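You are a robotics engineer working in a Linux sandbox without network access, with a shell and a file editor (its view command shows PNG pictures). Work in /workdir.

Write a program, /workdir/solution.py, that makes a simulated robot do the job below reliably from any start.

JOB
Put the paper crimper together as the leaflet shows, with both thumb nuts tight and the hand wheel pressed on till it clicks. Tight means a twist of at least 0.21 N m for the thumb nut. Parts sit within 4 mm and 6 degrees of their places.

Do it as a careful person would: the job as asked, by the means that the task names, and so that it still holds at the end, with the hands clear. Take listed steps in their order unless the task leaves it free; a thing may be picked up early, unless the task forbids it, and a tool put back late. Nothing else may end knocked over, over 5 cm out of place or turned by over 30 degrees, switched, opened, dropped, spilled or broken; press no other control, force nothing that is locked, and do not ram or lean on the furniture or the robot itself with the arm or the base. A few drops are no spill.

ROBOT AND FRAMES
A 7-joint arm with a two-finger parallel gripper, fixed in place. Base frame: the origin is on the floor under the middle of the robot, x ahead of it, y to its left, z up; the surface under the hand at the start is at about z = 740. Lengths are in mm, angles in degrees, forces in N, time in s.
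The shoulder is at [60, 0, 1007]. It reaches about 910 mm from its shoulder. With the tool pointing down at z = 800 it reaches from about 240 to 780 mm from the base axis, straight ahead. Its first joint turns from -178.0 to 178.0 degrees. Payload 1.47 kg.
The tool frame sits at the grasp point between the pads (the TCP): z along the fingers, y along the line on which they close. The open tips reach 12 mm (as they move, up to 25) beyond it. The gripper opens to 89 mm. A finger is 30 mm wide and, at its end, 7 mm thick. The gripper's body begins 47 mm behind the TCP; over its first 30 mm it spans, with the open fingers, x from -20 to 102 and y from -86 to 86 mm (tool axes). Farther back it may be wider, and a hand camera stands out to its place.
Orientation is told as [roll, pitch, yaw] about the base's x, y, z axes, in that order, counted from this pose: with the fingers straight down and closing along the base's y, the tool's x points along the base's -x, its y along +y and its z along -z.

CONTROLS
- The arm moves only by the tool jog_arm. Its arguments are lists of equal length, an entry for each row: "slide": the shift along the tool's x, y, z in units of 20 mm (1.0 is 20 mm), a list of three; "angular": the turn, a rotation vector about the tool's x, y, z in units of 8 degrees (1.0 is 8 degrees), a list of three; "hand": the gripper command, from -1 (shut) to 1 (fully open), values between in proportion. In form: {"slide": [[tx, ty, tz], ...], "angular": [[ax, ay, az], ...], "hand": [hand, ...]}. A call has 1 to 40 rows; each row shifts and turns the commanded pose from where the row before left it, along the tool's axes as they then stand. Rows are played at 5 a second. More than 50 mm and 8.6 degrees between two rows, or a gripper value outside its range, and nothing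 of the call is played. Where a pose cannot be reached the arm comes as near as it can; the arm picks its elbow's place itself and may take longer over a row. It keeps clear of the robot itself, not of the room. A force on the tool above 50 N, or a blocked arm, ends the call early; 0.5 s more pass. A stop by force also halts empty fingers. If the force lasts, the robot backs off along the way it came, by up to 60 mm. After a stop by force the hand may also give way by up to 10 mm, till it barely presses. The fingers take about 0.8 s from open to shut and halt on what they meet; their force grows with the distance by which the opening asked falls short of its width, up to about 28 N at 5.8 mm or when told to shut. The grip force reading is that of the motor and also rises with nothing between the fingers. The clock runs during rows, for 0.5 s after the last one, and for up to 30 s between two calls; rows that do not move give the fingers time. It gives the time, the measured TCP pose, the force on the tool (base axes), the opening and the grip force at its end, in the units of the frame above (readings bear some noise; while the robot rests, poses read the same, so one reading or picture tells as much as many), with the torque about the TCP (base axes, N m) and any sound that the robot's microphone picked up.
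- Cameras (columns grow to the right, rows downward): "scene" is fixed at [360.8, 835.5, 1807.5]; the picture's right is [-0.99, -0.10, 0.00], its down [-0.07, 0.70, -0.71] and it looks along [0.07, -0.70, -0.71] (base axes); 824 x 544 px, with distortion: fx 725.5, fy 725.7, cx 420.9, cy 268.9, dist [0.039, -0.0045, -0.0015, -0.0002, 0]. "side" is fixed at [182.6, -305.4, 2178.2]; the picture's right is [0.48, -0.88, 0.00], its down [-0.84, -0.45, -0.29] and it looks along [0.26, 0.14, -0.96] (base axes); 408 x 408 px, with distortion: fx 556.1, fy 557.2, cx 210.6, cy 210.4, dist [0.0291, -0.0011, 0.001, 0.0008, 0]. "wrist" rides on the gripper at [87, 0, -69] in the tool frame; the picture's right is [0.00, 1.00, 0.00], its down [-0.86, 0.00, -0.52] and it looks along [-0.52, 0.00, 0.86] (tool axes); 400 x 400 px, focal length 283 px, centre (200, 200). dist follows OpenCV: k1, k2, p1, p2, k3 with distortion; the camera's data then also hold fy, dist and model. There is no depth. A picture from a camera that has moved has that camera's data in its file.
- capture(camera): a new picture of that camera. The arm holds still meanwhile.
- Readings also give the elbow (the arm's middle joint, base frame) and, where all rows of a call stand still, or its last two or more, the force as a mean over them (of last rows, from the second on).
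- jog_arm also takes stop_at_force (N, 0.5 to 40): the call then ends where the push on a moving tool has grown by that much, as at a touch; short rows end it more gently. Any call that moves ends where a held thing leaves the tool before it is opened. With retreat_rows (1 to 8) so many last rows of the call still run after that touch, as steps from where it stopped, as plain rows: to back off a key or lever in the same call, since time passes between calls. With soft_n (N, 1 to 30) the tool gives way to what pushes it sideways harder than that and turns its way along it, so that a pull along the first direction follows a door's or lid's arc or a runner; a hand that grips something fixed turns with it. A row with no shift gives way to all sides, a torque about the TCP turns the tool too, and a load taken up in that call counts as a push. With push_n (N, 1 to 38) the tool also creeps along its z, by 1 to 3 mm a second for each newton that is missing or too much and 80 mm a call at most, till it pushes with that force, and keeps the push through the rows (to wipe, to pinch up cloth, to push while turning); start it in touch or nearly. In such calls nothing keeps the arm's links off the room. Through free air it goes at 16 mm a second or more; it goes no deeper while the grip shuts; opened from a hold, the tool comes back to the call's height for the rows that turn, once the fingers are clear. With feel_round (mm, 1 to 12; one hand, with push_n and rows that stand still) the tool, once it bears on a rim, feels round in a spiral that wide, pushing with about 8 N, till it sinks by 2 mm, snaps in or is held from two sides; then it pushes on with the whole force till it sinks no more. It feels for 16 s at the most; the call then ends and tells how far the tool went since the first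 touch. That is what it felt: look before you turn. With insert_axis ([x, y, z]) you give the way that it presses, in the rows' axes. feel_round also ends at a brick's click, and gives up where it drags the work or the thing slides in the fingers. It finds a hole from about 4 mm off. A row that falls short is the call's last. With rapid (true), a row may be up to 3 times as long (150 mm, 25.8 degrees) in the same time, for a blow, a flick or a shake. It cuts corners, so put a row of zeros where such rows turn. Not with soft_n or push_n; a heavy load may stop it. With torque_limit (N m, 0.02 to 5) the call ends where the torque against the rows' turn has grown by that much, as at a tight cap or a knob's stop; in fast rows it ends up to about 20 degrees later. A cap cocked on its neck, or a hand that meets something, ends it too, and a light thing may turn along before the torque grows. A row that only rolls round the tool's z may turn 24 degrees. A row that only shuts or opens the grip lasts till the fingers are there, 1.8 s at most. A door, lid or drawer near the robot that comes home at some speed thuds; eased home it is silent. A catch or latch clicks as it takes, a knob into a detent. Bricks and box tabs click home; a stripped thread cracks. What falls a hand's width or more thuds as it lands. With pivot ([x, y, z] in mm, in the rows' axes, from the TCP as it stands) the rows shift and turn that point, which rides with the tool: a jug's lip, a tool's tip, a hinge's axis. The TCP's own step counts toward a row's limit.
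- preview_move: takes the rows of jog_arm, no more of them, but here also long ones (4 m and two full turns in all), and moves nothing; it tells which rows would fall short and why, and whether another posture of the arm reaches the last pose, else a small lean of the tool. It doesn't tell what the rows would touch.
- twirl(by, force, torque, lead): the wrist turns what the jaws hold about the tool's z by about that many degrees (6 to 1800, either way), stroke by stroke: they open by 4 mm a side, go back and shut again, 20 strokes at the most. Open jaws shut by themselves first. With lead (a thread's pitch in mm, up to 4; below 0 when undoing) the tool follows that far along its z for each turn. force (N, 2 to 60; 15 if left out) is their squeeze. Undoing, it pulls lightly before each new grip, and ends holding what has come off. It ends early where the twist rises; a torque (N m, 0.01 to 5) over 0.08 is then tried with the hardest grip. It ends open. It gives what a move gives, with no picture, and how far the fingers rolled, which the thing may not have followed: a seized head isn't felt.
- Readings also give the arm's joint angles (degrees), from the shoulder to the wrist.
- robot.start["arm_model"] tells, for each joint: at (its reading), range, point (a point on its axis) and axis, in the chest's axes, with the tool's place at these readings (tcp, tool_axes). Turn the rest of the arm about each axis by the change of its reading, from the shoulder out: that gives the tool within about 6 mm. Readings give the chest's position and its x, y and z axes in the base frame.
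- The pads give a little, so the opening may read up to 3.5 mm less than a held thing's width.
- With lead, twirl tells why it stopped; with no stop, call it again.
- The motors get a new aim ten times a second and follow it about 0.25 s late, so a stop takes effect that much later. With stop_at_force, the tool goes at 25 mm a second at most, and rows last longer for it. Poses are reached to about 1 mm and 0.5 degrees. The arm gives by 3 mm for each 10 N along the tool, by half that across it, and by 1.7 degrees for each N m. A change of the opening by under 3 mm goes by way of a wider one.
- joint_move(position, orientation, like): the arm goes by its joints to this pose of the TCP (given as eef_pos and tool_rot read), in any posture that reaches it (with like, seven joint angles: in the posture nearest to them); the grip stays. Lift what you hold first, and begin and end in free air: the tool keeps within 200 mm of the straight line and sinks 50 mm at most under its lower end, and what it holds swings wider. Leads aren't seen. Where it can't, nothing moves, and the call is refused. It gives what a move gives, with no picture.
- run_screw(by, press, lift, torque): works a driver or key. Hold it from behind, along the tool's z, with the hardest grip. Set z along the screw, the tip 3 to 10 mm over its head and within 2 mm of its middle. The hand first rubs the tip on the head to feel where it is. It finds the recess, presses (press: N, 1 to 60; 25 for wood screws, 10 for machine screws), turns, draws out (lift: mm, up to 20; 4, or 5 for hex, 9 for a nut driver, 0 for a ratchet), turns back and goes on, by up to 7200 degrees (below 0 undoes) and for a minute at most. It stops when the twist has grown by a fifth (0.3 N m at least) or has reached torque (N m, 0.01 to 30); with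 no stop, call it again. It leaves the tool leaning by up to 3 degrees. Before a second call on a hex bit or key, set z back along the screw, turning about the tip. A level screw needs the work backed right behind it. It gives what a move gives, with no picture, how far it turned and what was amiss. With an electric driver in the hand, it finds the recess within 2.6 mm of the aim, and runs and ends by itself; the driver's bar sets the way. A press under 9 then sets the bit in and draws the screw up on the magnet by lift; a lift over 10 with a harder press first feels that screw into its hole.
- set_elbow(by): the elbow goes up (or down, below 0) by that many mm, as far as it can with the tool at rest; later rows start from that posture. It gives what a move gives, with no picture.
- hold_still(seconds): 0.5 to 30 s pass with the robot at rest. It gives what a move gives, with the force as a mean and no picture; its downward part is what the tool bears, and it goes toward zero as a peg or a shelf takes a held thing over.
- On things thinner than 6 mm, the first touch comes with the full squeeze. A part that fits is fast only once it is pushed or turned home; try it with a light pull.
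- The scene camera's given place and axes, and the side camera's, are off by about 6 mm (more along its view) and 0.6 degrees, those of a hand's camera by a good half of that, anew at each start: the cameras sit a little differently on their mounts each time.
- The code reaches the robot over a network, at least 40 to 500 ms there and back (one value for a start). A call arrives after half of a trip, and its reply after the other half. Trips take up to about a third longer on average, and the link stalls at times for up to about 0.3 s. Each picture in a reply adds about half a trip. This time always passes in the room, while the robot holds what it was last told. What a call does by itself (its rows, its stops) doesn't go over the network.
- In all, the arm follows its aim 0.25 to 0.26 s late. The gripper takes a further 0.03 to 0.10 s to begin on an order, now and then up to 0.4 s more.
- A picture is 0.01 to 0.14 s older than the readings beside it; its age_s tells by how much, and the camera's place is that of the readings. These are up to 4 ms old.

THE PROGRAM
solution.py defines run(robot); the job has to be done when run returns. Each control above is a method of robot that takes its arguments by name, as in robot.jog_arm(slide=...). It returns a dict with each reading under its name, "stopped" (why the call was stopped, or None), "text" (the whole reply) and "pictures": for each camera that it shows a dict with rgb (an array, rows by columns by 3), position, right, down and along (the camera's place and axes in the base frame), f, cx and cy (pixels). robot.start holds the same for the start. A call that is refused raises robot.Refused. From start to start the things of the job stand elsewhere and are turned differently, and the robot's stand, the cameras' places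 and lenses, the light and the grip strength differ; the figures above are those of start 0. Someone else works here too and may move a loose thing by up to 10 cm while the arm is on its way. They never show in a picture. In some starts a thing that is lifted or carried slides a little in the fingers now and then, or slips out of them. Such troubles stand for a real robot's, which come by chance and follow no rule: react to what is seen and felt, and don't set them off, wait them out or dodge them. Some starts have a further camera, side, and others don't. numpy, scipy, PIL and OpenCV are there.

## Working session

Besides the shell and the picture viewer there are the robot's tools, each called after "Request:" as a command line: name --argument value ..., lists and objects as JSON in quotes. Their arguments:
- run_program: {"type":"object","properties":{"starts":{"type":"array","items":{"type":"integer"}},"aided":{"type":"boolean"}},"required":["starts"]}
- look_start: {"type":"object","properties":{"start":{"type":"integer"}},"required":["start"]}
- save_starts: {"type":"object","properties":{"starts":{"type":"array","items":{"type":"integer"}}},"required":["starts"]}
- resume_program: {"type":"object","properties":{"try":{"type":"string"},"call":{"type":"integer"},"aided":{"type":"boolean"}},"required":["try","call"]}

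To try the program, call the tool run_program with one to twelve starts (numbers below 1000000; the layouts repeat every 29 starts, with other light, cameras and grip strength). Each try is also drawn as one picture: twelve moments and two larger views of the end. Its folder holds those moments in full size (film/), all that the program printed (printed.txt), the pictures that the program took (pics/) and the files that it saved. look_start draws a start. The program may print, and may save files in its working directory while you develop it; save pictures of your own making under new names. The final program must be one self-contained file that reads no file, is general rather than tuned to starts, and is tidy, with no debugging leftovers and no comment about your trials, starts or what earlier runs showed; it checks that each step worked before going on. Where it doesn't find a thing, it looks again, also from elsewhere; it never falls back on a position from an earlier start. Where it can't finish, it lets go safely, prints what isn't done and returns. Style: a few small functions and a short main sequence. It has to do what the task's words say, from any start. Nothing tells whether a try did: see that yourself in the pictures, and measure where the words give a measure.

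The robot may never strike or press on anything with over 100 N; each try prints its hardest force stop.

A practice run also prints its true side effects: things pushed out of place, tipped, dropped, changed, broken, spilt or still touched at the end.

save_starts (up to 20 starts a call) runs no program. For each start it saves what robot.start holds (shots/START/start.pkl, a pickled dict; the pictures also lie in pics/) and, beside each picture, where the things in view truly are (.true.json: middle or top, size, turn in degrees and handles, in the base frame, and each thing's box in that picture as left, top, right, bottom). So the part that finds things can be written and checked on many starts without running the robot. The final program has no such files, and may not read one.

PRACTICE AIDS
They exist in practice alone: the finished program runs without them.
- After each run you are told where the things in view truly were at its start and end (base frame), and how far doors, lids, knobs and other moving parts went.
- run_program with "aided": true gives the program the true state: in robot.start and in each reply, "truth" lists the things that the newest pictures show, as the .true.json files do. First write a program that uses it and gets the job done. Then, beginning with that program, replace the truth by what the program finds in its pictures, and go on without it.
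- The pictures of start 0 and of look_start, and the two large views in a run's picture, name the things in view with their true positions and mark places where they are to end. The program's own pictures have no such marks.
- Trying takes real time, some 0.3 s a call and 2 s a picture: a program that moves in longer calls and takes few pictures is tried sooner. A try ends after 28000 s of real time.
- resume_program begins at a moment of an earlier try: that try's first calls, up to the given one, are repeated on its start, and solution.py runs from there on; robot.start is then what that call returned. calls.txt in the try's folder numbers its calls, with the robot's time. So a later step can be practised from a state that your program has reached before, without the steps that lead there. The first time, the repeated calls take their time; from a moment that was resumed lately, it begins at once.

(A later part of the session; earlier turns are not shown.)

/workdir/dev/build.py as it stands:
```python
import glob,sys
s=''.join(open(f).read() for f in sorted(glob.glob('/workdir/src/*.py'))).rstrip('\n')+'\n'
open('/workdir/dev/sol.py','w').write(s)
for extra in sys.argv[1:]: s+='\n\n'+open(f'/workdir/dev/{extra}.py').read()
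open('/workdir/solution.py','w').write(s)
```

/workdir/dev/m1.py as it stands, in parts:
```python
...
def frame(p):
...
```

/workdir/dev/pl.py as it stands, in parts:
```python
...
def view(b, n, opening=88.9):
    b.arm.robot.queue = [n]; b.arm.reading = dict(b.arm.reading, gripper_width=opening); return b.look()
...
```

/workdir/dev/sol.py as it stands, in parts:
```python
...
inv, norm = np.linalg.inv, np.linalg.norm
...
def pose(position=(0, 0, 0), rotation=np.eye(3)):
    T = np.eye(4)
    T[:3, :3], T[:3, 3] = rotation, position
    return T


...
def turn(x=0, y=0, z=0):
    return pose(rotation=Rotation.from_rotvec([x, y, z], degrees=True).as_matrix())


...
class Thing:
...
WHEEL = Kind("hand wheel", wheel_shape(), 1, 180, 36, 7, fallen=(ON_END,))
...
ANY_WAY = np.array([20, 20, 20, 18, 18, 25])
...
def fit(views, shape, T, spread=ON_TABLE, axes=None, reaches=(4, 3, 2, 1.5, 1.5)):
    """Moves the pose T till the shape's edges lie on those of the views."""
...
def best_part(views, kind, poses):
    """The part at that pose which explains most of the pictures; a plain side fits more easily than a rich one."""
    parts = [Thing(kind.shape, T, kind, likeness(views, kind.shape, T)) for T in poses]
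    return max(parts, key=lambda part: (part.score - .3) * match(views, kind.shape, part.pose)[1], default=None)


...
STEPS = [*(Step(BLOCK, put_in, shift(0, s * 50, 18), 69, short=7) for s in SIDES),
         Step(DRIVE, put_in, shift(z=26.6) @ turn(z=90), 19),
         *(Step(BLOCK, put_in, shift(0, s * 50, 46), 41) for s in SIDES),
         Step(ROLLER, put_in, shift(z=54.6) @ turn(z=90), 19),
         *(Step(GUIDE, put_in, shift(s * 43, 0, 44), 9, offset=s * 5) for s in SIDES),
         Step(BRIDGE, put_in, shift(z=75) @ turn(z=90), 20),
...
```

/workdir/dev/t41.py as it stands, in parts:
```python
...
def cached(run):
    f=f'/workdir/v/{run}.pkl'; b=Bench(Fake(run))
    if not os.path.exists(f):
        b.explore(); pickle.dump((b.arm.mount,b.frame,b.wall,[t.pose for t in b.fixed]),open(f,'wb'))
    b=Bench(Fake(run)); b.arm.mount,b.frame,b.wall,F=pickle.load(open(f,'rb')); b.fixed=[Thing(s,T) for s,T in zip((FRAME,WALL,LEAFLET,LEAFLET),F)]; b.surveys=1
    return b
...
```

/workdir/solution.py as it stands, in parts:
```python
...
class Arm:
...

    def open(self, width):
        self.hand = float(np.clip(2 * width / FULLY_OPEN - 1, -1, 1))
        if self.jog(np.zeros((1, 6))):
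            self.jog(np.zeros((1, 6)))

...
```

```bash
cd /workdir; python dev/build.py; awk 'length>120{print FILENAME": "FNR}' solution.py; python - <<'E'
import ast,re,collections
s=open('solution.py').read(); t=ast.parse(s)
names=[n.name for n in ast.walk(t) if isinstance(n,(ast.FunctionDef,ast.ClassDef))]
print([n for n in names if len(re.findall(r'\b'+n+r'\b',s))<2], len(s.splitlines()), 'open(' in s.replace('.open(','').replace('def open(',''), s.count('print('))
E
diff v/solution_032.py solution.py | grep '^>' | cut -c3- | sed -n 1,140p | grep -n "sure\|tried" | cut -c1-150; rm -rf v/src_035; cp -r src v/src_035; cp solution.py v/solution_035.py
```

```text
['run'] 1499 False 2
1:    sure: bool = False      # of which way up it lies
19:        """One leg; if the arm refuses it, it is tried in halves."""
30:        self.tried = []                      # the tool's poses for the grips that have come to nothing
33:            part.sure = self.surveys == 0
41:        if not part.sure or norm((nearest_twin(kind, seen.pose, part.pose) - part.pose)[2]) > .1:
45:            part.sure = len(views) > 3
47:            if sum(np.abs(untwist(inv(tool) @ T)).max() < 10 for T in bench.tried) > 2:
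49:    bench.tried.append(part.pose @ grip.pose)
50:    bench.tried.clear()
76:            bench.loose[-1].sure = part.sure and part.upright
```

Request:
run_program --starts '[700,701,702,703,704,705,706,707,708,709,710,711]'

```text
start 700: the program ran to its end; ended at 1175 s after 521 calls; force stops 0; side effects: none; picture: runs/035_start700/film.png
truly, at the start (base frame, mm): bearing block middle [745.0, 21.0, 754.0], turned -9.0 degrees; bearing block middle [377.0, 132.0, 754.0], turned -37.0 degrees; bearing block middle [664.0, 215.0, 754.0], turned 107.0 degrees; bearing block middle [442.0, 100.0, 754.0], turned 89.0 degrees; drive roller middle [525.0, 113.0, 761.0], turned 177.0 degrees; top roller middle [589.0, 120.0, 761.0], turned 177.0 degrees; paper guide middle [722.0, -402.0, 748.0], turned 35.0 degrees; paper guide middle [728.0, -182.0, 748.0], turned -161.0 degrees; bridge plate middle [513.0, -123.0, 750.0], turned 147.0 degrees; thumb nut middle [726.0, 84.0, 747.0], turned 128.0 degrees; thumb nut middle [403.0, -153.0, 747.0], turned 16.0 degrees; hand wheel middle [613.0, -225.0, 758.0], turned 70.0 degrees
truly, at the end (base frame, mm): bearing block middle [618.0, -110.0, 800.0], turned -90.0 degrees; bearing block middle [618.0, -9.0, 772.0], turned -90.0 degrees; bearing block middle [618.0, -9.0, 800.0], turned 90.0 degrees; bearing block middle [618.0, -110.0, 772.0], turned 90.0 degrees; drive roller middle [619.0, -71.0, 780.0], turned 180.0 degrees; top roller middle [618.0, -60.0, 808.0], turned 180.0 degrees; paper guide middle [575.0, -60.0, 792.0], turned 90.0 degrees; paper guide middle [662.0, -60.0, 792.0], turned 90.0 degrees; bridge plate middle [618.0, -61.0, 825.0], turned 90.0 degrees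; thumb nut middle [639.0, -110.0, 842.0], turned -43.0 degrees; thumb nut middle [597.0, -10.0, 842.0], turned -12.0 degrees; hand wheel middle [618.0, -142.0, 780.0], turned 1.0 degrees; roller rest middle [557.0, 122.0, 751.0], turned -93.0 degrees; black straw middle [473.0, 313.0, 745.0], turned -91.0 degrees
The paper crimper is put together.

start 701: the program ran to its end; ended at 1134 s after 520 calls; force stops 0; side effects: none; picture: runs/035_start701/film.png
truly, at the start (base frame, mm): bearing block middle [368.0, -69.0, 754.0], turned 18.0 degrees; bearing block middle [718.0, -188.0, 754.0], turned -96.0 degrees; bearing block middle [464.0, -74.0, 754.0], turned 46.0 degrees; bearing block middle [692.0, 28.0, 754.0], turned 41.0 degrees; drive roller middle [539.0, 96.0, 761.0], turned 178.0 degrees; top roller middle [603.0, 103.0, 761.0], turned 178.0 degrees; paper guide middle [574.0, -391.0, 748.0], turned 88.0 degrees; paper guide middle [785.0, -327.0, 748.0], turned 85.0 degrees; bridge plate middle [463.0, -301.0, 750.0], turned -67.0 degrees; thumb nut middle [737.0, -117.0, 747.0], turned 39.0 degrees; thumb nut middle [659.0, -230.0, 747.0], turned 67.0 degrees; hand wheel middle [746.0, -244.0, 758.0], turned 52.0 degrees
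truly, at the end (base frame, mm): bearing block middle [618.0, -59.0, 772.0], turned 90.0 degrees; bearing block middle [618.0, -160.0, 800.0], turned -90.0 degrees; bearing block middle [618.0, -160.0, 772.0], turned 90.0 degrees; bearing block middle [618.0, -59.0, 800.0], turned 90.0 degrees; drive roller middle [618.0, -121.0, 780.0], turned -180.0 degrees; top roller middle [618.0, -110.0, 808.0], turned 180.0 degrees; paper guide middle [662.0, -110.0, 792.0], turned 90.0 degrees; paper guide middle [576.0, -110.0, 792.0], turned 90.0 degrees; bridge plate middle [618.0, -110.0, 825.0], turned 90.0 degrees; thumb nut middle [639.0, -160.0, 842.0], turned 78.0 degrees; thumb nut middle [597.0, -60.0, 842.0], turned 77.0 degrees; hand wheel middle [619.0, -192.0, 780.0], turned 5.0 degrees; roller rest middle [571.0, 104.0, 751.0], turned -92.0 degrees; black straw middle [473.0, 263.0, 745.0], turned -91.0 degrees; black straw middle [520.0, 271.0, 745.0], turned -88.0 degrees; blue straw middle [567.0, 265.0, 745.0], turned -91.0 degrees
The paper crimper is put together.

start 702: the program ran to its end; ended at 1011 s after 476 calls; force stops 0; side effects: none; picture: runs/035_start702/film.png
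truly, at the start (base frame, mm): bearing block middle [739.0, -71.0, 754.0], turned 10.0 degrees; bearing block middle [477.0, -11.0, 754.0], turned 1.0 degrees; bearing block middle [600.0, -36.0, 754.0], turned 144.0 degrees; bearing block middle [671.0, 0.0, 754.0], turned -67.0 degrees; drive roller middle [529.0, 57.0, 761.0], turned 179.0 degrees; top roller middle [593.0, 65.0, 761.0], turned 179.0 degrees; paper guide middle [716.0, -260.0, 748.0], turned -21.0 degrees; paper guide middle [633.0, -359.0, 748.0], turned 173.0 degrees; bridge plate middle [424.0, -224.0, 750.0], turned 125.0 degrees; thumb nut middle [506.0, -386.0, 747.0], turned -148.0 degrees; thumb nut middle [422.0, -396.0, 747.0], turned -99.0 degrees; hand wheel middle [754.0, -420.0, 758.0], turned 100.0 degrees; roller rest middle [560.0, 66.0, 751.0], turned -91.0 degrees
truly, at the end (base frame, mm): bearing block middle [617.0, -210.0, 800.0], turned 90.0 degrees; bearing block middle [618.0, -109.0, 772.0], turned -90.0 degrees; bearing block middle [618.0, -210.0, 772.0], turned -90.0 degrees; bearing block middle [618.0, -109.0, 800.0], turned -90.0 degrees; drive roller middle [618.0, -172.0, 780.0], turned -180.0 degrees; top roller middle [618.0, -160.0, 808.0], turned 0.0 degrees; paper guide middle [575.0, -160.0, 792.0], turned 90.0 degrees; paper guide middle [662.0, -160.0, 792.0], turned 90.0 degrees; bridge plate middle [618.0, -160.0, 825.0], turned 90.0 degrees; thumb nut middle [639.0, -210.0, 842.0], turned -163.0 degrees; thumb nut middle [597.0, -110.0, 842.0], turned -138.0 degrees; hand wheel middle [618.0, -242.0, 780.0], turned 180.0 degrees; roller rest middle [561.0, 66.0, 751.0], turned -91.0 degrees; black straw middle [473.0, 213.0, 745.0], turned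 -91.0 degrees; black straw middle [520.0, 221.0, 745.0], turned -88.0 degrees; blue straw middle [567.0, 215.0, 745.0], turned -91.0 degrees
The paper crimper is put together.

start 703: the program ran to its end; ended at 890 s after 432 calls; force stops 0; side effects: none; picture: runs/035_start703/film.png
truly, at the start (base frame, mm): bearing block middle [724.0, -22.0, 754.0], turned 57.0 degrees; bearing block middle [465.0, -93.0, 754.0], turned 94.0 degrees; bearing block middle [646.0, -33.0, 754.0], turned 81.0 degrees; bearing block middle [733.0, 79.0, 754.0], turned -84.0 degrees; drive roller middle [492.0, 37.0, 761.0], turned -174.0 degrees; top roller middle [554.0, 54.0, 761.0], turned -174.0 degrees; paper guide middle [613.0, -320.0, 748.0], turned 39.0 degrees; paper guide middle [437.0, -349.0, 748.0], turned -30.0 degrees; bridge plate middle [409.0, -239.0, 750.0], turned -144.0 degrees; thumb nut middle [721.0, -212.0, 747.0], turned 121.0 degrees; thumb nut middle [621.0, -519.0, 747.0], turned 3.0 degrees; hand wheel middle [610.0, -443.0, 758.0], turned 89.0 degrees; roller rest middle [522.0, 50.0, 751.0], turned -84.0 degrees
truly, at the end (base frame, mm): bearing block middle [617.0, -109.0, 800.0], turned -90.0 degrees; bearing block middle [618.0, -109.0, 772.0], turned 90.0 degrees; bearing block middle [618.0, -210.0, 772.0], turned 89.0 degrees; bearing block middle [617.0, -209.0, 800.0], turned -90.0 degrees; drive roller middle [617.0, -171.0, 780.0], turned -180.0 degrees; top roller middle [617.0, -161.0, 808.0], turned -180.0 degrees; paper guide middle [575.0, -159.0, 792.0], turned 90.0 degrees; paper guide middle [661.0, -160.0, 792.0], turned -90.0 degrees; bridge plate middle [618.0, -159.0, 825.0], turned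 90.0 degrees; thumb nut middle [597.0, -110.0, 842.0], turned 136.0 degrees; thumb nut middle [639.0, -210.0, 842.0], turned -16.0 degrees; hand wheel middle [618.0, -241.0, 780.0], turned 180.0 degrees; roller rest middle [522.0, 50.0, 751.0], turned -84.0 degrees; black straw middle [473.0, 213.0, 745.0], turned -91.0 degrees; black straw middle [520.0, 221.0, 745.0], turned -88.0 degrees; blue straw middle [567.0, 215.0, 745.0], turned -91.0 degrees
The paper crimper is put together.

start 704: the program ran to its end; ended at 1071 s after 462 calls; force stops 0; side effects: none; picture: runs/035_start704/film.png
truly, at the start (base frame, mm): bearing block middle [426.0, -159.0, 754.0], turned 164.0 degrees; bearing block middle [673.0, -304.0, 754.0], turned 77.0 degrees; bearing block middle [752.0, 132.0, 754.0], turned -110.0 degrees; bearing block middle [677.0, 92.0, 754.0], turned -153.0 degrees; drive roller middle [473.0, 14.0, 761.0], turned 173.0 degrees; top roller middle [538.0, 16.0, 761.0], turned 173.0 degrees; paper guide middle [564.0, -385.0, 748.0], turned 102.0 degrees; paper guide middle [632.0, -503.0, 748.0], turned -146.0 degrees; bridge plate middle [431.0, -430.0, 750.0], turned -75.0 degrees; thumb nut middle [616.0, -26.0, 747.0], turned -35.0 degrees; thumb nut middle [473.0, -327.0, 747.0], turned -41.0 degrees; hand wheel middle [790.0, -415.0, 758.0], turned 96.0 degrees; roller rest middle [505.0, 20.0, 751.0], turned -97.0 degrees
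truly, at the end (base frame, mm): bearing block middle [618.0, -109.0, 772.0], turned 90.0 degrees; bearing block middle [617.0, -109.0, 800.0], turned 90.0 degrees; bearing block middle [618.0, -210.0, 800.0], turned 90.0 degrees; bearing block middle [618.0, -210.0, 772.0], turned -90.0 degrees; drive roller middle [617.0, -171.0, 780.0], turned -180.0 degrees; top roller middle [618.0, -159.0, 808.0], turned 0.0 degrees; paper guide middle [662.0, -160.0, 792.0], turned -90.0 degrees; paper guide middle [575.0, -160.0, 792.0], turned -90.0 degrees; bridge plate middle [618.0, -160.0, 825.0], turned -90.0 degrees; thumb nut middle [639.0, -210.0, 842.0], turned 73.0 degrees; thumb nut middle [597.0, -110.0, 842.0], turned -74.0 degrees; hand wheel middle [618.0, -242.0, 780.0], turned 171.0 degrees; roller rest middle [505.0, 20.0, 751.0], turned -97.0 degrees; black straw middle [473.0, 213.0, 745.0], turned -91.0 degrees; black straw middle [520.0, 221.0, 745.0], turned -88.0 degrees; blue straw middle [567.0, 215.0, 745.0], turned -91.0 degrees
The paper crimper is put together.

start 705: the program ran to its end; ended at 972 s after 470 calls; force stops 0; side effects: none; picture: runs/035_start705/film.png
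truly, at the start (base frame, mm): bearing block middle [643.0, -211.0, 754.0], turned -130.0 degrees; bearing block middle [433.0, -67.0, 754.0], turned 179.0 degrees; bearing block middle [437.0, 219.0, 754.0], turned 176.0 degrees; bearing block middle [546.0, 43.0, 754.0], turned -176.0 degrees; drive roller middle [632.0, 104.0, 761.0], turned -178.0 degrees; top roller middle [695.0, 116.0, 761.0], turned -178.0 degrees; paper guide middle [629.0, -283.0, 748.0], turned -57.0 degrees; paper guide middle [824.0, -353.0, 748.0], turned -153.0 degrees; bridge plate middle [542.0, -240.0, 750.0], turned -92.0 degrees; thumb nut middle [432.0, -201.0, 747.0], turned 121.0 degrees; thumb nut middle [721.0, -141.0, 747.0], turned -71.0 degrees; hand wheel middle [709.0, -281.0, 758.0], turned 105.0 degrees; black straw middle [473.0, 313.0, 745.0], turned -91.0 degrees; black straw middle [520.0, 321.0, 745.0], turned -88.0 degrees; roller rest middle [663.0, 115.0, 751.0], turned -88.0 degrees; blue straw middle [567.0, 315.0, 745.0], turned -91.0 degrees
truly, at the end (base frame, mm): bearing block middle [618.0, -110.0, 800.0], turned -90.0 degrees; bearing block middle [618.0, -9.0, 772.0], turned 90.0 degrees; bearing block middle [618.0, -110.0, 772.0], turned 90.0 degrees; bearing block middle [618.0, -9.0, 800.0], turned -90.0 degrees; drive roller middle [618.0, -72.0, 780.0], turned -180.0 degrees; top roller middle [617.0, -61.0, 808.0], turned 180.0 degrees; paper guide middle [662.0, -60.0, 792.0], turned -90.0 degrees; paper guide middle [575.0, -60.0, 792.0], turned -90.0 degrees; bridge plate middle [619.0, -60.0, 825.0], turned 90.0 degrees; thumb nut middle [597.0, -10.0, 842.0], turned 100.0 degrees; thumb nut middle [639.0, -110.0, 842.0], turned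 -52.0 degrees; hand wheel middle [618.0, -142.0, 780.0], turned 37.0 degrees; roller rest middle [663.0, 115.0, 751.0], turned -88.0 degrees; black straw middle [473.0, 313.0, 745.0], turned -91.0 degrees
The paper crimper is put together.

start 706: the program ran to its end; ended at 1262 s after 583 calls; force stops 0; side effects: none; picture: runs/035_start706/film.png
truly, at the start (base frame, mm): bearing block middle [698.0, 121.0, 754.0], turned -31.0 degrees; bearing block middle [520.0, -88.0, 754.0], turned 110.0 degrees; bearing block middle [639.0, -26.0, 754.0], turned -9.0 degrees; bearing block middle [681.0, -280.0, 754.0], turned 105.0 degrees; drive roller middle [455.0, 28.0, 761.0], turned 177.0 degrees; top roller middle [520.0, 35.0, 761.0], turned 177.0 degrees; paper guide middle [449.0, -100.0, 748.0], turned -153.0 degrees; paper guide middle [562.0, -308.0, 748.0], turned -48.0 degrees; bridge plate middle [414.0, -241.0, 750.0], turned 55.0 degrees; thumb nut middle [577.0, -460.0, 747.0], turned 49.0 degrees; thumb nut middle [737.0, -262.0, 747.0], turned -118.0 degrees; hand wheel middle [710.0, -418.0, 758.0], turned 63.0 degrees
truly, at the end (base frame, mm): bearing block middle [618.0, -109.0, 800.0], turned -91.0 degrees; bearing block middle [619.0, -109.0, 772.0], turned 89.0 degrees; bearing block middle [618.0, -210.0, 772.0], turned -91.0 degrees; bearing block middle [618.0, -210.0, 800.0], turned 89.0 degrees; drive roller middle [618.0, -171.0, 780.0], turned 180.0 degrees; top roller middle [618.0, -160.0, 808.0], turned -180.0 degrees; paper guide middle [662.0, -160.0, 792.0], turned -90.0 degrees; paper guide middle [574.0, -160.0, 792.0], turned 90.0 degrees; bridge plate middle [618.0, -160.0, 825.0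], turned 90.0 degrees; thumb nut middle [597.0, -110.0, 842.0], turned 14.0 degrees; thumb nut middle [639.0, -210.0, 842.0], turned 179.0 degrees; hand wheel middle [618.0, -242.0, 780.0], turned 179.0 degrees; roller rest middle [487.0, 36.0, 751.0], turned -93.0 degrees; black straw middle [473.0, 213.0, 745.0], turned -91.0 degrees; black straw middle [520.0, 221.0, 745.0], turned -88.0 degrees; blue straw middle [567.0, 215.0, 745.0], turned -91.0 degrees
The paper crimper is put together.

start 707: the program ran to its end; ended at 1215 s after 536 calls; force stops 0; side effects: none; picture: runs/035_start707/film.png
truly, at the start (base frame, mm): bearing block middle [578.0, 13.0, 754.0], turned 84.0 degrees; bearing block middle [719.0, 264.0, 754.0], turned -8.0 degrees; bearing block middle [561.0, -30.0, 754.0], turned 5.0 degrees; bearing block middle [381.0, 195.0, 754.0], turned 96.0 degrees; drive roller middle [586.0, 288.0, 761.0], turned -162.0 degrees; top roller middle [644.0, 317.0, 761.0], turned -162.0 degrees; paper guide middle [814.0, -168.0, 748.0], turned 173.0 degrees; paper guide middle [680.0, 18.0, 748.0], turned -7.0 degrees; bridge plate middle [523.0, -159.0, 750.0], turned 138.0 degrees; thumb nut middle [734.0, -139.0, 747.0], turned -106.0 degrees; thumb nut middle [494.0, 182.0, 747.0], turned -18.0 degrees; hand wheel middle [669.0, -66.0, 758.0], turned 58.0 degrees; roller rest middle [613.0, 307.0, 751.0], turned -72.0 degrees
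truly, at the end (base frame, mm): bearing block middle [618.0, 90.0, 800.0], turned 90.0 degrees; bearing block middle [618.0, 90.0, 772.0], turned -90.0 degrees; bearing block middle [618.0, 191.0, 800.0], turned 90.0 degrees; bearing block middle [619.0, 191.0, 772.0], turned 90.0 degrees; drive roller middle [618.0, 128.0, 780.0], turned 180.0 degrees; top roller middle [618.0, 140.0, 808.0], turned 0.0 degrees; paper guide middle [575.0, 140.0, 792.0], turned -90.0 degrees; paper guide middle [661.0, 140.0, 792.0], turned 90.0 degrees; bridge plate middle [618.0, 140.0, 825.0], turned -90.0 degrees; thumb nut middle [639.0, 90.0, 842.0], turned -135.0 degrees; thumb nut middle [597.0, 190.0, 842.0], turned 15.0 degrees; hand wheel middle [618.0, 58.0, 780.0], turned 179.0 degrees
The paper crimper is put together.

start 708: the program ran to its end; ended at 1405 s after 588 calls; force stops 0; side effects: none; picture: runs/035_start708/film.png
truly, at the start (base frame, mm): bearing block middle [350.0, 301.0, 754.0], turned 173.0 degrees; bearing block middle [433.0, 176.0, 754.0], turned 70.0 degrees; bearing block middle [671.0, 278.0, 754.0], turned 142.0 degrees; bearing block middle [697.0, 367.0, 754.0], turned -118.0 degrees; drive roller middle [527.0, 340.0, 761.0], turned 174.0 degrees; top roller middle [592.0, 343.0, 761.0], turned 174.0 degrees; paper guide middle [558.0, 3.0, 748.0], turned -176.0 degrees; paper guide middle [549.0, -88.0, 748.0], turned -24.0 degrees; bridge plate middle [411.0, 67.0, 750.0], turned 139.0 degrees; thumb nut middle [675.0, 26.0, 747.0], turned -34.0 degrees; thumb nut middle [714.0, -43.0, 747.0], turned -4.0 degrees; hand wheel middle [596.0, -169.0, 758.0], turned 69.0 degrees; black straw middle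 [473.0, 513.0, 745.0], turned -91.0 degrees; roller rest middle [559.0, 347.0, 751.0], turned -96.0 degrees; black straw middle [520.0, 521.0, 745.0], turned -88.0 degrees; blue straw middle [567.0, 515.0, 745.0], turned -91.0 degrees
truly, at the end (base frame, mm): bearing block middle [619.0, 191.0, 800.0], turned -90.0 degrees; bearing block middle [619.0, 191.0, 772.0], turned 90.0 degrees; bearing block middle [618.0, 90.0, 772.0], turned 90.0 degrees; bearing block middle [619.0, 90.0, 800.0], turned -90.0 degrees; drive roller middle [618.0, 129.0, 780.0], turned 180.0 degrees; top roller middle [619.0, 140.0, 808.0], turned 0.0 degrees; paper guide middle [576.0, 140.0, 792.0], turned -90.0 degrees; paper guide middle [661.0, 140.0, 792.0], turned -90.0 degrees; bridge plate middle [617.0, 140.0, 825.0], turned 90.0 degrees; thumb nut middle [597.0, 190.0, 842.0], turned -48.0 degrees; thumb nut middle [639.0, 90.0, 842.0], turned -75.0 degrees; hand wheel middle [618.0, 58.0, 780.0], turned 1.0 degrees
The paper crimper is put together.

start 709: the program ran to its end; ended at 796 s after 343 calls; force stops 0; side effects: none; picture: runs/035_start709/film.png
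truly, at the start (base frame, mm): bearing block middle [714.0, 103.0, 754.0], turned 177.0 degrees; bearing block middle [801.0, 139.0, 754.0], turned -160.0 degrees; bearing block middle [404.0, 146.0, 754.0], turned 65.0 degrees; bearing block middle [724.0, 162.0, 754.0], turned 129.0 degrees; drive roller middle [597.0, 201.0, 761.0], turned 169.0 degrees; top roller middle [661.0, 199.0, 761.0], turned 169.0 degrees; paper guide middle [538.0, 66.0, 748.0], turned 72.0 degrees; paper guide middle [666.0, -189.0, 748.0], turned -114.0 degrees; bridge plate middle [456.0, -108.0, 750.0], turned 52.0 degrees; thumb nut middle [675.0, -347.0, 747.0], turned -41.0 degrees; thumb nut middle [759.0, -125.0, 747.0], turned -57.0 degrees; hand wheel middle [712.0, -268.0, 758.0], turned 75.0 degrees
truly, at the end (base frame, mm): bearing block middle [668.0, -61.0, 772.0], turned 90.0 degrees; bearing block middle [668.0, -61.0, 800.0], turned -90.0 degrees; bearing block middle [668.0, 41.0, 772.0], turned 90.0 degrees; bearing block middle [667.0, 41.0, 800.0], turned 90.0 degrees; drive roller middle [668.0, -21.0, 780.0], turned -180.0 degrees; top roller middle [667.0, -9.0, 808.0], turned 0.0 degrees; paper guide middle [712.0, -10.0, 792.0], turned -90.0 degrees; paper guide middle [625.0, -10.0, 792.0], turned -90.0 degrees; bridge plate middle [668.0, -10.0, 825.0], turned -90.0 degrees; thumb nut middle [647.0, 40.0, 842.0], turned -77.0 degrees; thumb nut middle [689.0, -60.0, 842.0], turned -48.0 degrees; hand wheel middle [668.0, -92.0, 780.0], turned 0.0 degrees; roller rest middle [630.0, 205.0, 751.0], turned -100.0 degrees
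The paper crimper is put together.

start 710: the program ran to its end; ended at 973 s after 381 calls; force stops 0; side effects: none; picture: runs/035_start710/film.png
truly, at the start (base frame, mm): bearing block middle [438.0, 157.0, 754.0], turned 89.0 degrees; bearing block middle [644.0, 277.0, 754.0], turned -53.0 degrees; bearing block middle [719.0, 275.0, 754.0], turned 58.0 degrees; bearing block middle [589.0, 32.0, 754.0], turned -34.0 degrees; drive roller middle [473.0, 346.0, 761.0], turned -177.0 degrees; top roller middle [536.0, 359.0, 761.0], turned -177.0 degrees; paper guide middle [469.0, -36.0, 748.0], turned -38.0 degrees; paper guide middle [682.0, -42.0, 748.0], turned -46.0 degrees; bridge plate middle [453.0, 75.0, 750.0], turned 146.0 degrees; thumb nut middle [830.0, -199.0, 747.0], turned 152.0 degrees; thumb nut middle [468.0, -109.0, 747.0], turned -169.0 degrees; hand wheel middle [602.0, -70.0, 758.0], turned 113.0 degrees
truly, at the end (base frame, mm): bearing block middle [618.0, 191.0, 772.0], turned 90.0 degrees; bearing block middle [618.0, 191.0, 800.0], turned -90.0 degrees; bearing block middle [618.0, 91.0, 800.0], turned -90.0 degrees; bearing block middle [618.0, 90.0, 772.0], turned 90.0 degrees; drive roller middle [618.0, 129.0, 780.0], turned -180.0 degrees; top roller middle [618.0, 139.0, 808.0], turned -180.0 degrees; paper guide middle [661.0, 140.0, 792.0], turned -90.0 degrees; paper guide middle [574.0, 140.0, 792.0], turned -90.0 degrees; bridge plate middle [618.0, 141.0, 825.0], turned 90.0 degrees; thumb nut middle [639.0, 90.0, 842.0], turned 131.0 degrees; thumb nut middle [597.0, 190.0, 842.0], turned 167.0 degrees; hand wheel middle [618.0, 58.0, 780.0], turned 1.0 degrees
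The paper crimper is put together.

start 711: the program ran to its end; ended at 1015 s after 421 calls; force stops 0; side effects: none; picture: runs/035_start711/film.png
truly, at the start (base frame, mm): bearing block middle [726.0, -254.0, 754.0], turned -24.0 degrees; bearing block middle [721.0, 69.0, 754.0], turned 82.0 degrees; bearing block middle [775.0, 92.0, 754.0], turned -97.0 degrees; bearing block middle [447.0, 4.0, 754.0], turned 92.0 degrees; drive roller middle [580.0, 104.0, 761.0], turned -176.0 degrees; top roller middle [643.0, 118.0, 761.0], turned -176.0 degrees; paper guide middle [502.0, -249.0, 748.0], turned 96.0 degrees; paper guide middle [776.0, -48.0, 748.0], turned 118.0 degrees; bridge plate middle [495.0, -119.0, 750.0], turned -124.0 degrees; thumb nut middle [646.0, -3.0, 747.0], turned -48.0 degrees; thumb nut middle [673.0, -260.0, 747.0], turned -91.0 degrees; hand wheel middle [671.0, -351.0, 758.0], turned 92.0 degrees
truly, at the end (base frame, mm): bearing block middle [669.0, -59.0, 800.0], turned -90.0 degrees; bearing block middle [668.0, -161.0, 772.0], turned 90.0 degrees; bearing block middle [669.0, -160.0, 800.0], turned 90.0 degrees; bearing block middle [668.0, -59.0, 772.0], turned 90.0 degrees; drive roller middle [668.0, -122.0, 780.0], turned -180.0 degrees; top roller middle [668.0, -110.0, 808.0], turned -180.0 degrees; paper guide middle [712.0, -110.0, 792.0], turned -90.0 degrees; paper guide middle [626.0, -110.0, 792.0], turned 90.0 degrees; bridge plate middle [668.0, -110.0, 825.0], turned 90.0 degrees; thumb nut middle [689.0, -160.0, 842.0], turned -102.0 degrees; thumb nut middle [647.0, -60.0, 842.0], turned -73.0 degrees; hand wheel middle [668.0, -192.0, 780.0], turned 179.0 degrees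; roller rest middle [610.0, 116.0, 751.0], turned -86.0 degrees; black straw middle [523.0, 263.0, 745.0], turned -91.0 degrees; black straw middle [570.0, 271.0, 745.0], turned -88.0 degrees; blue straw middle [617.0, 265.0, 745.0], turned -91.0 degrees
The paper crimper is put together.
```

```bash
cd /workdir; cd dev; cat > t48.py <<'E'
from t41 import *
ims=[]
for st in map(int,sys.argv[1:]):
    run=f'035_start{st}'; b=cached(run); a,c=b.arm.robot.queue[-2:]
    b.fitted={s:Thing(s.kind.shape,b.frame@s.seat,s.kind) for s in STEPS[:11]}
    V=[view(b,a,44),view(b,c,44)]; seat=b.frame@STEPS[11].seat; m=pose(WHEEL.shape.middle)
    p=best_part(V,WHEEL,[fit(V,WHEEL.shape,seat@m@turn(z=y)@turn(x=r)@inv(m),ANY_WAY) for r in (0,15,30) for y in (0,-10,10,-37,37)])
    ax=(inv(seat)@p.pose)[:3,0]; print(st,'axis off by',round(np.degrees(np.arccos(abs(ax[0]))),1),'score',round(p.score,2))
    ims.append(np.hstack([cv2.resize(v.rgb[90:290,100:300,::-1],None,fx=1.7,fy=1.7,interpolation=cv2.INTER_CUBIC) for v in V]))
cv2.imwrite('/workdir/v/a.png',np.hstack(ims[:2]))
E
python t48.py 705 704 701
```

```text
705 axis off by 1.0 score 0.84
704 axis off by 0.9 score 0.86
701 axis off by 0.8 score 0.84
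```

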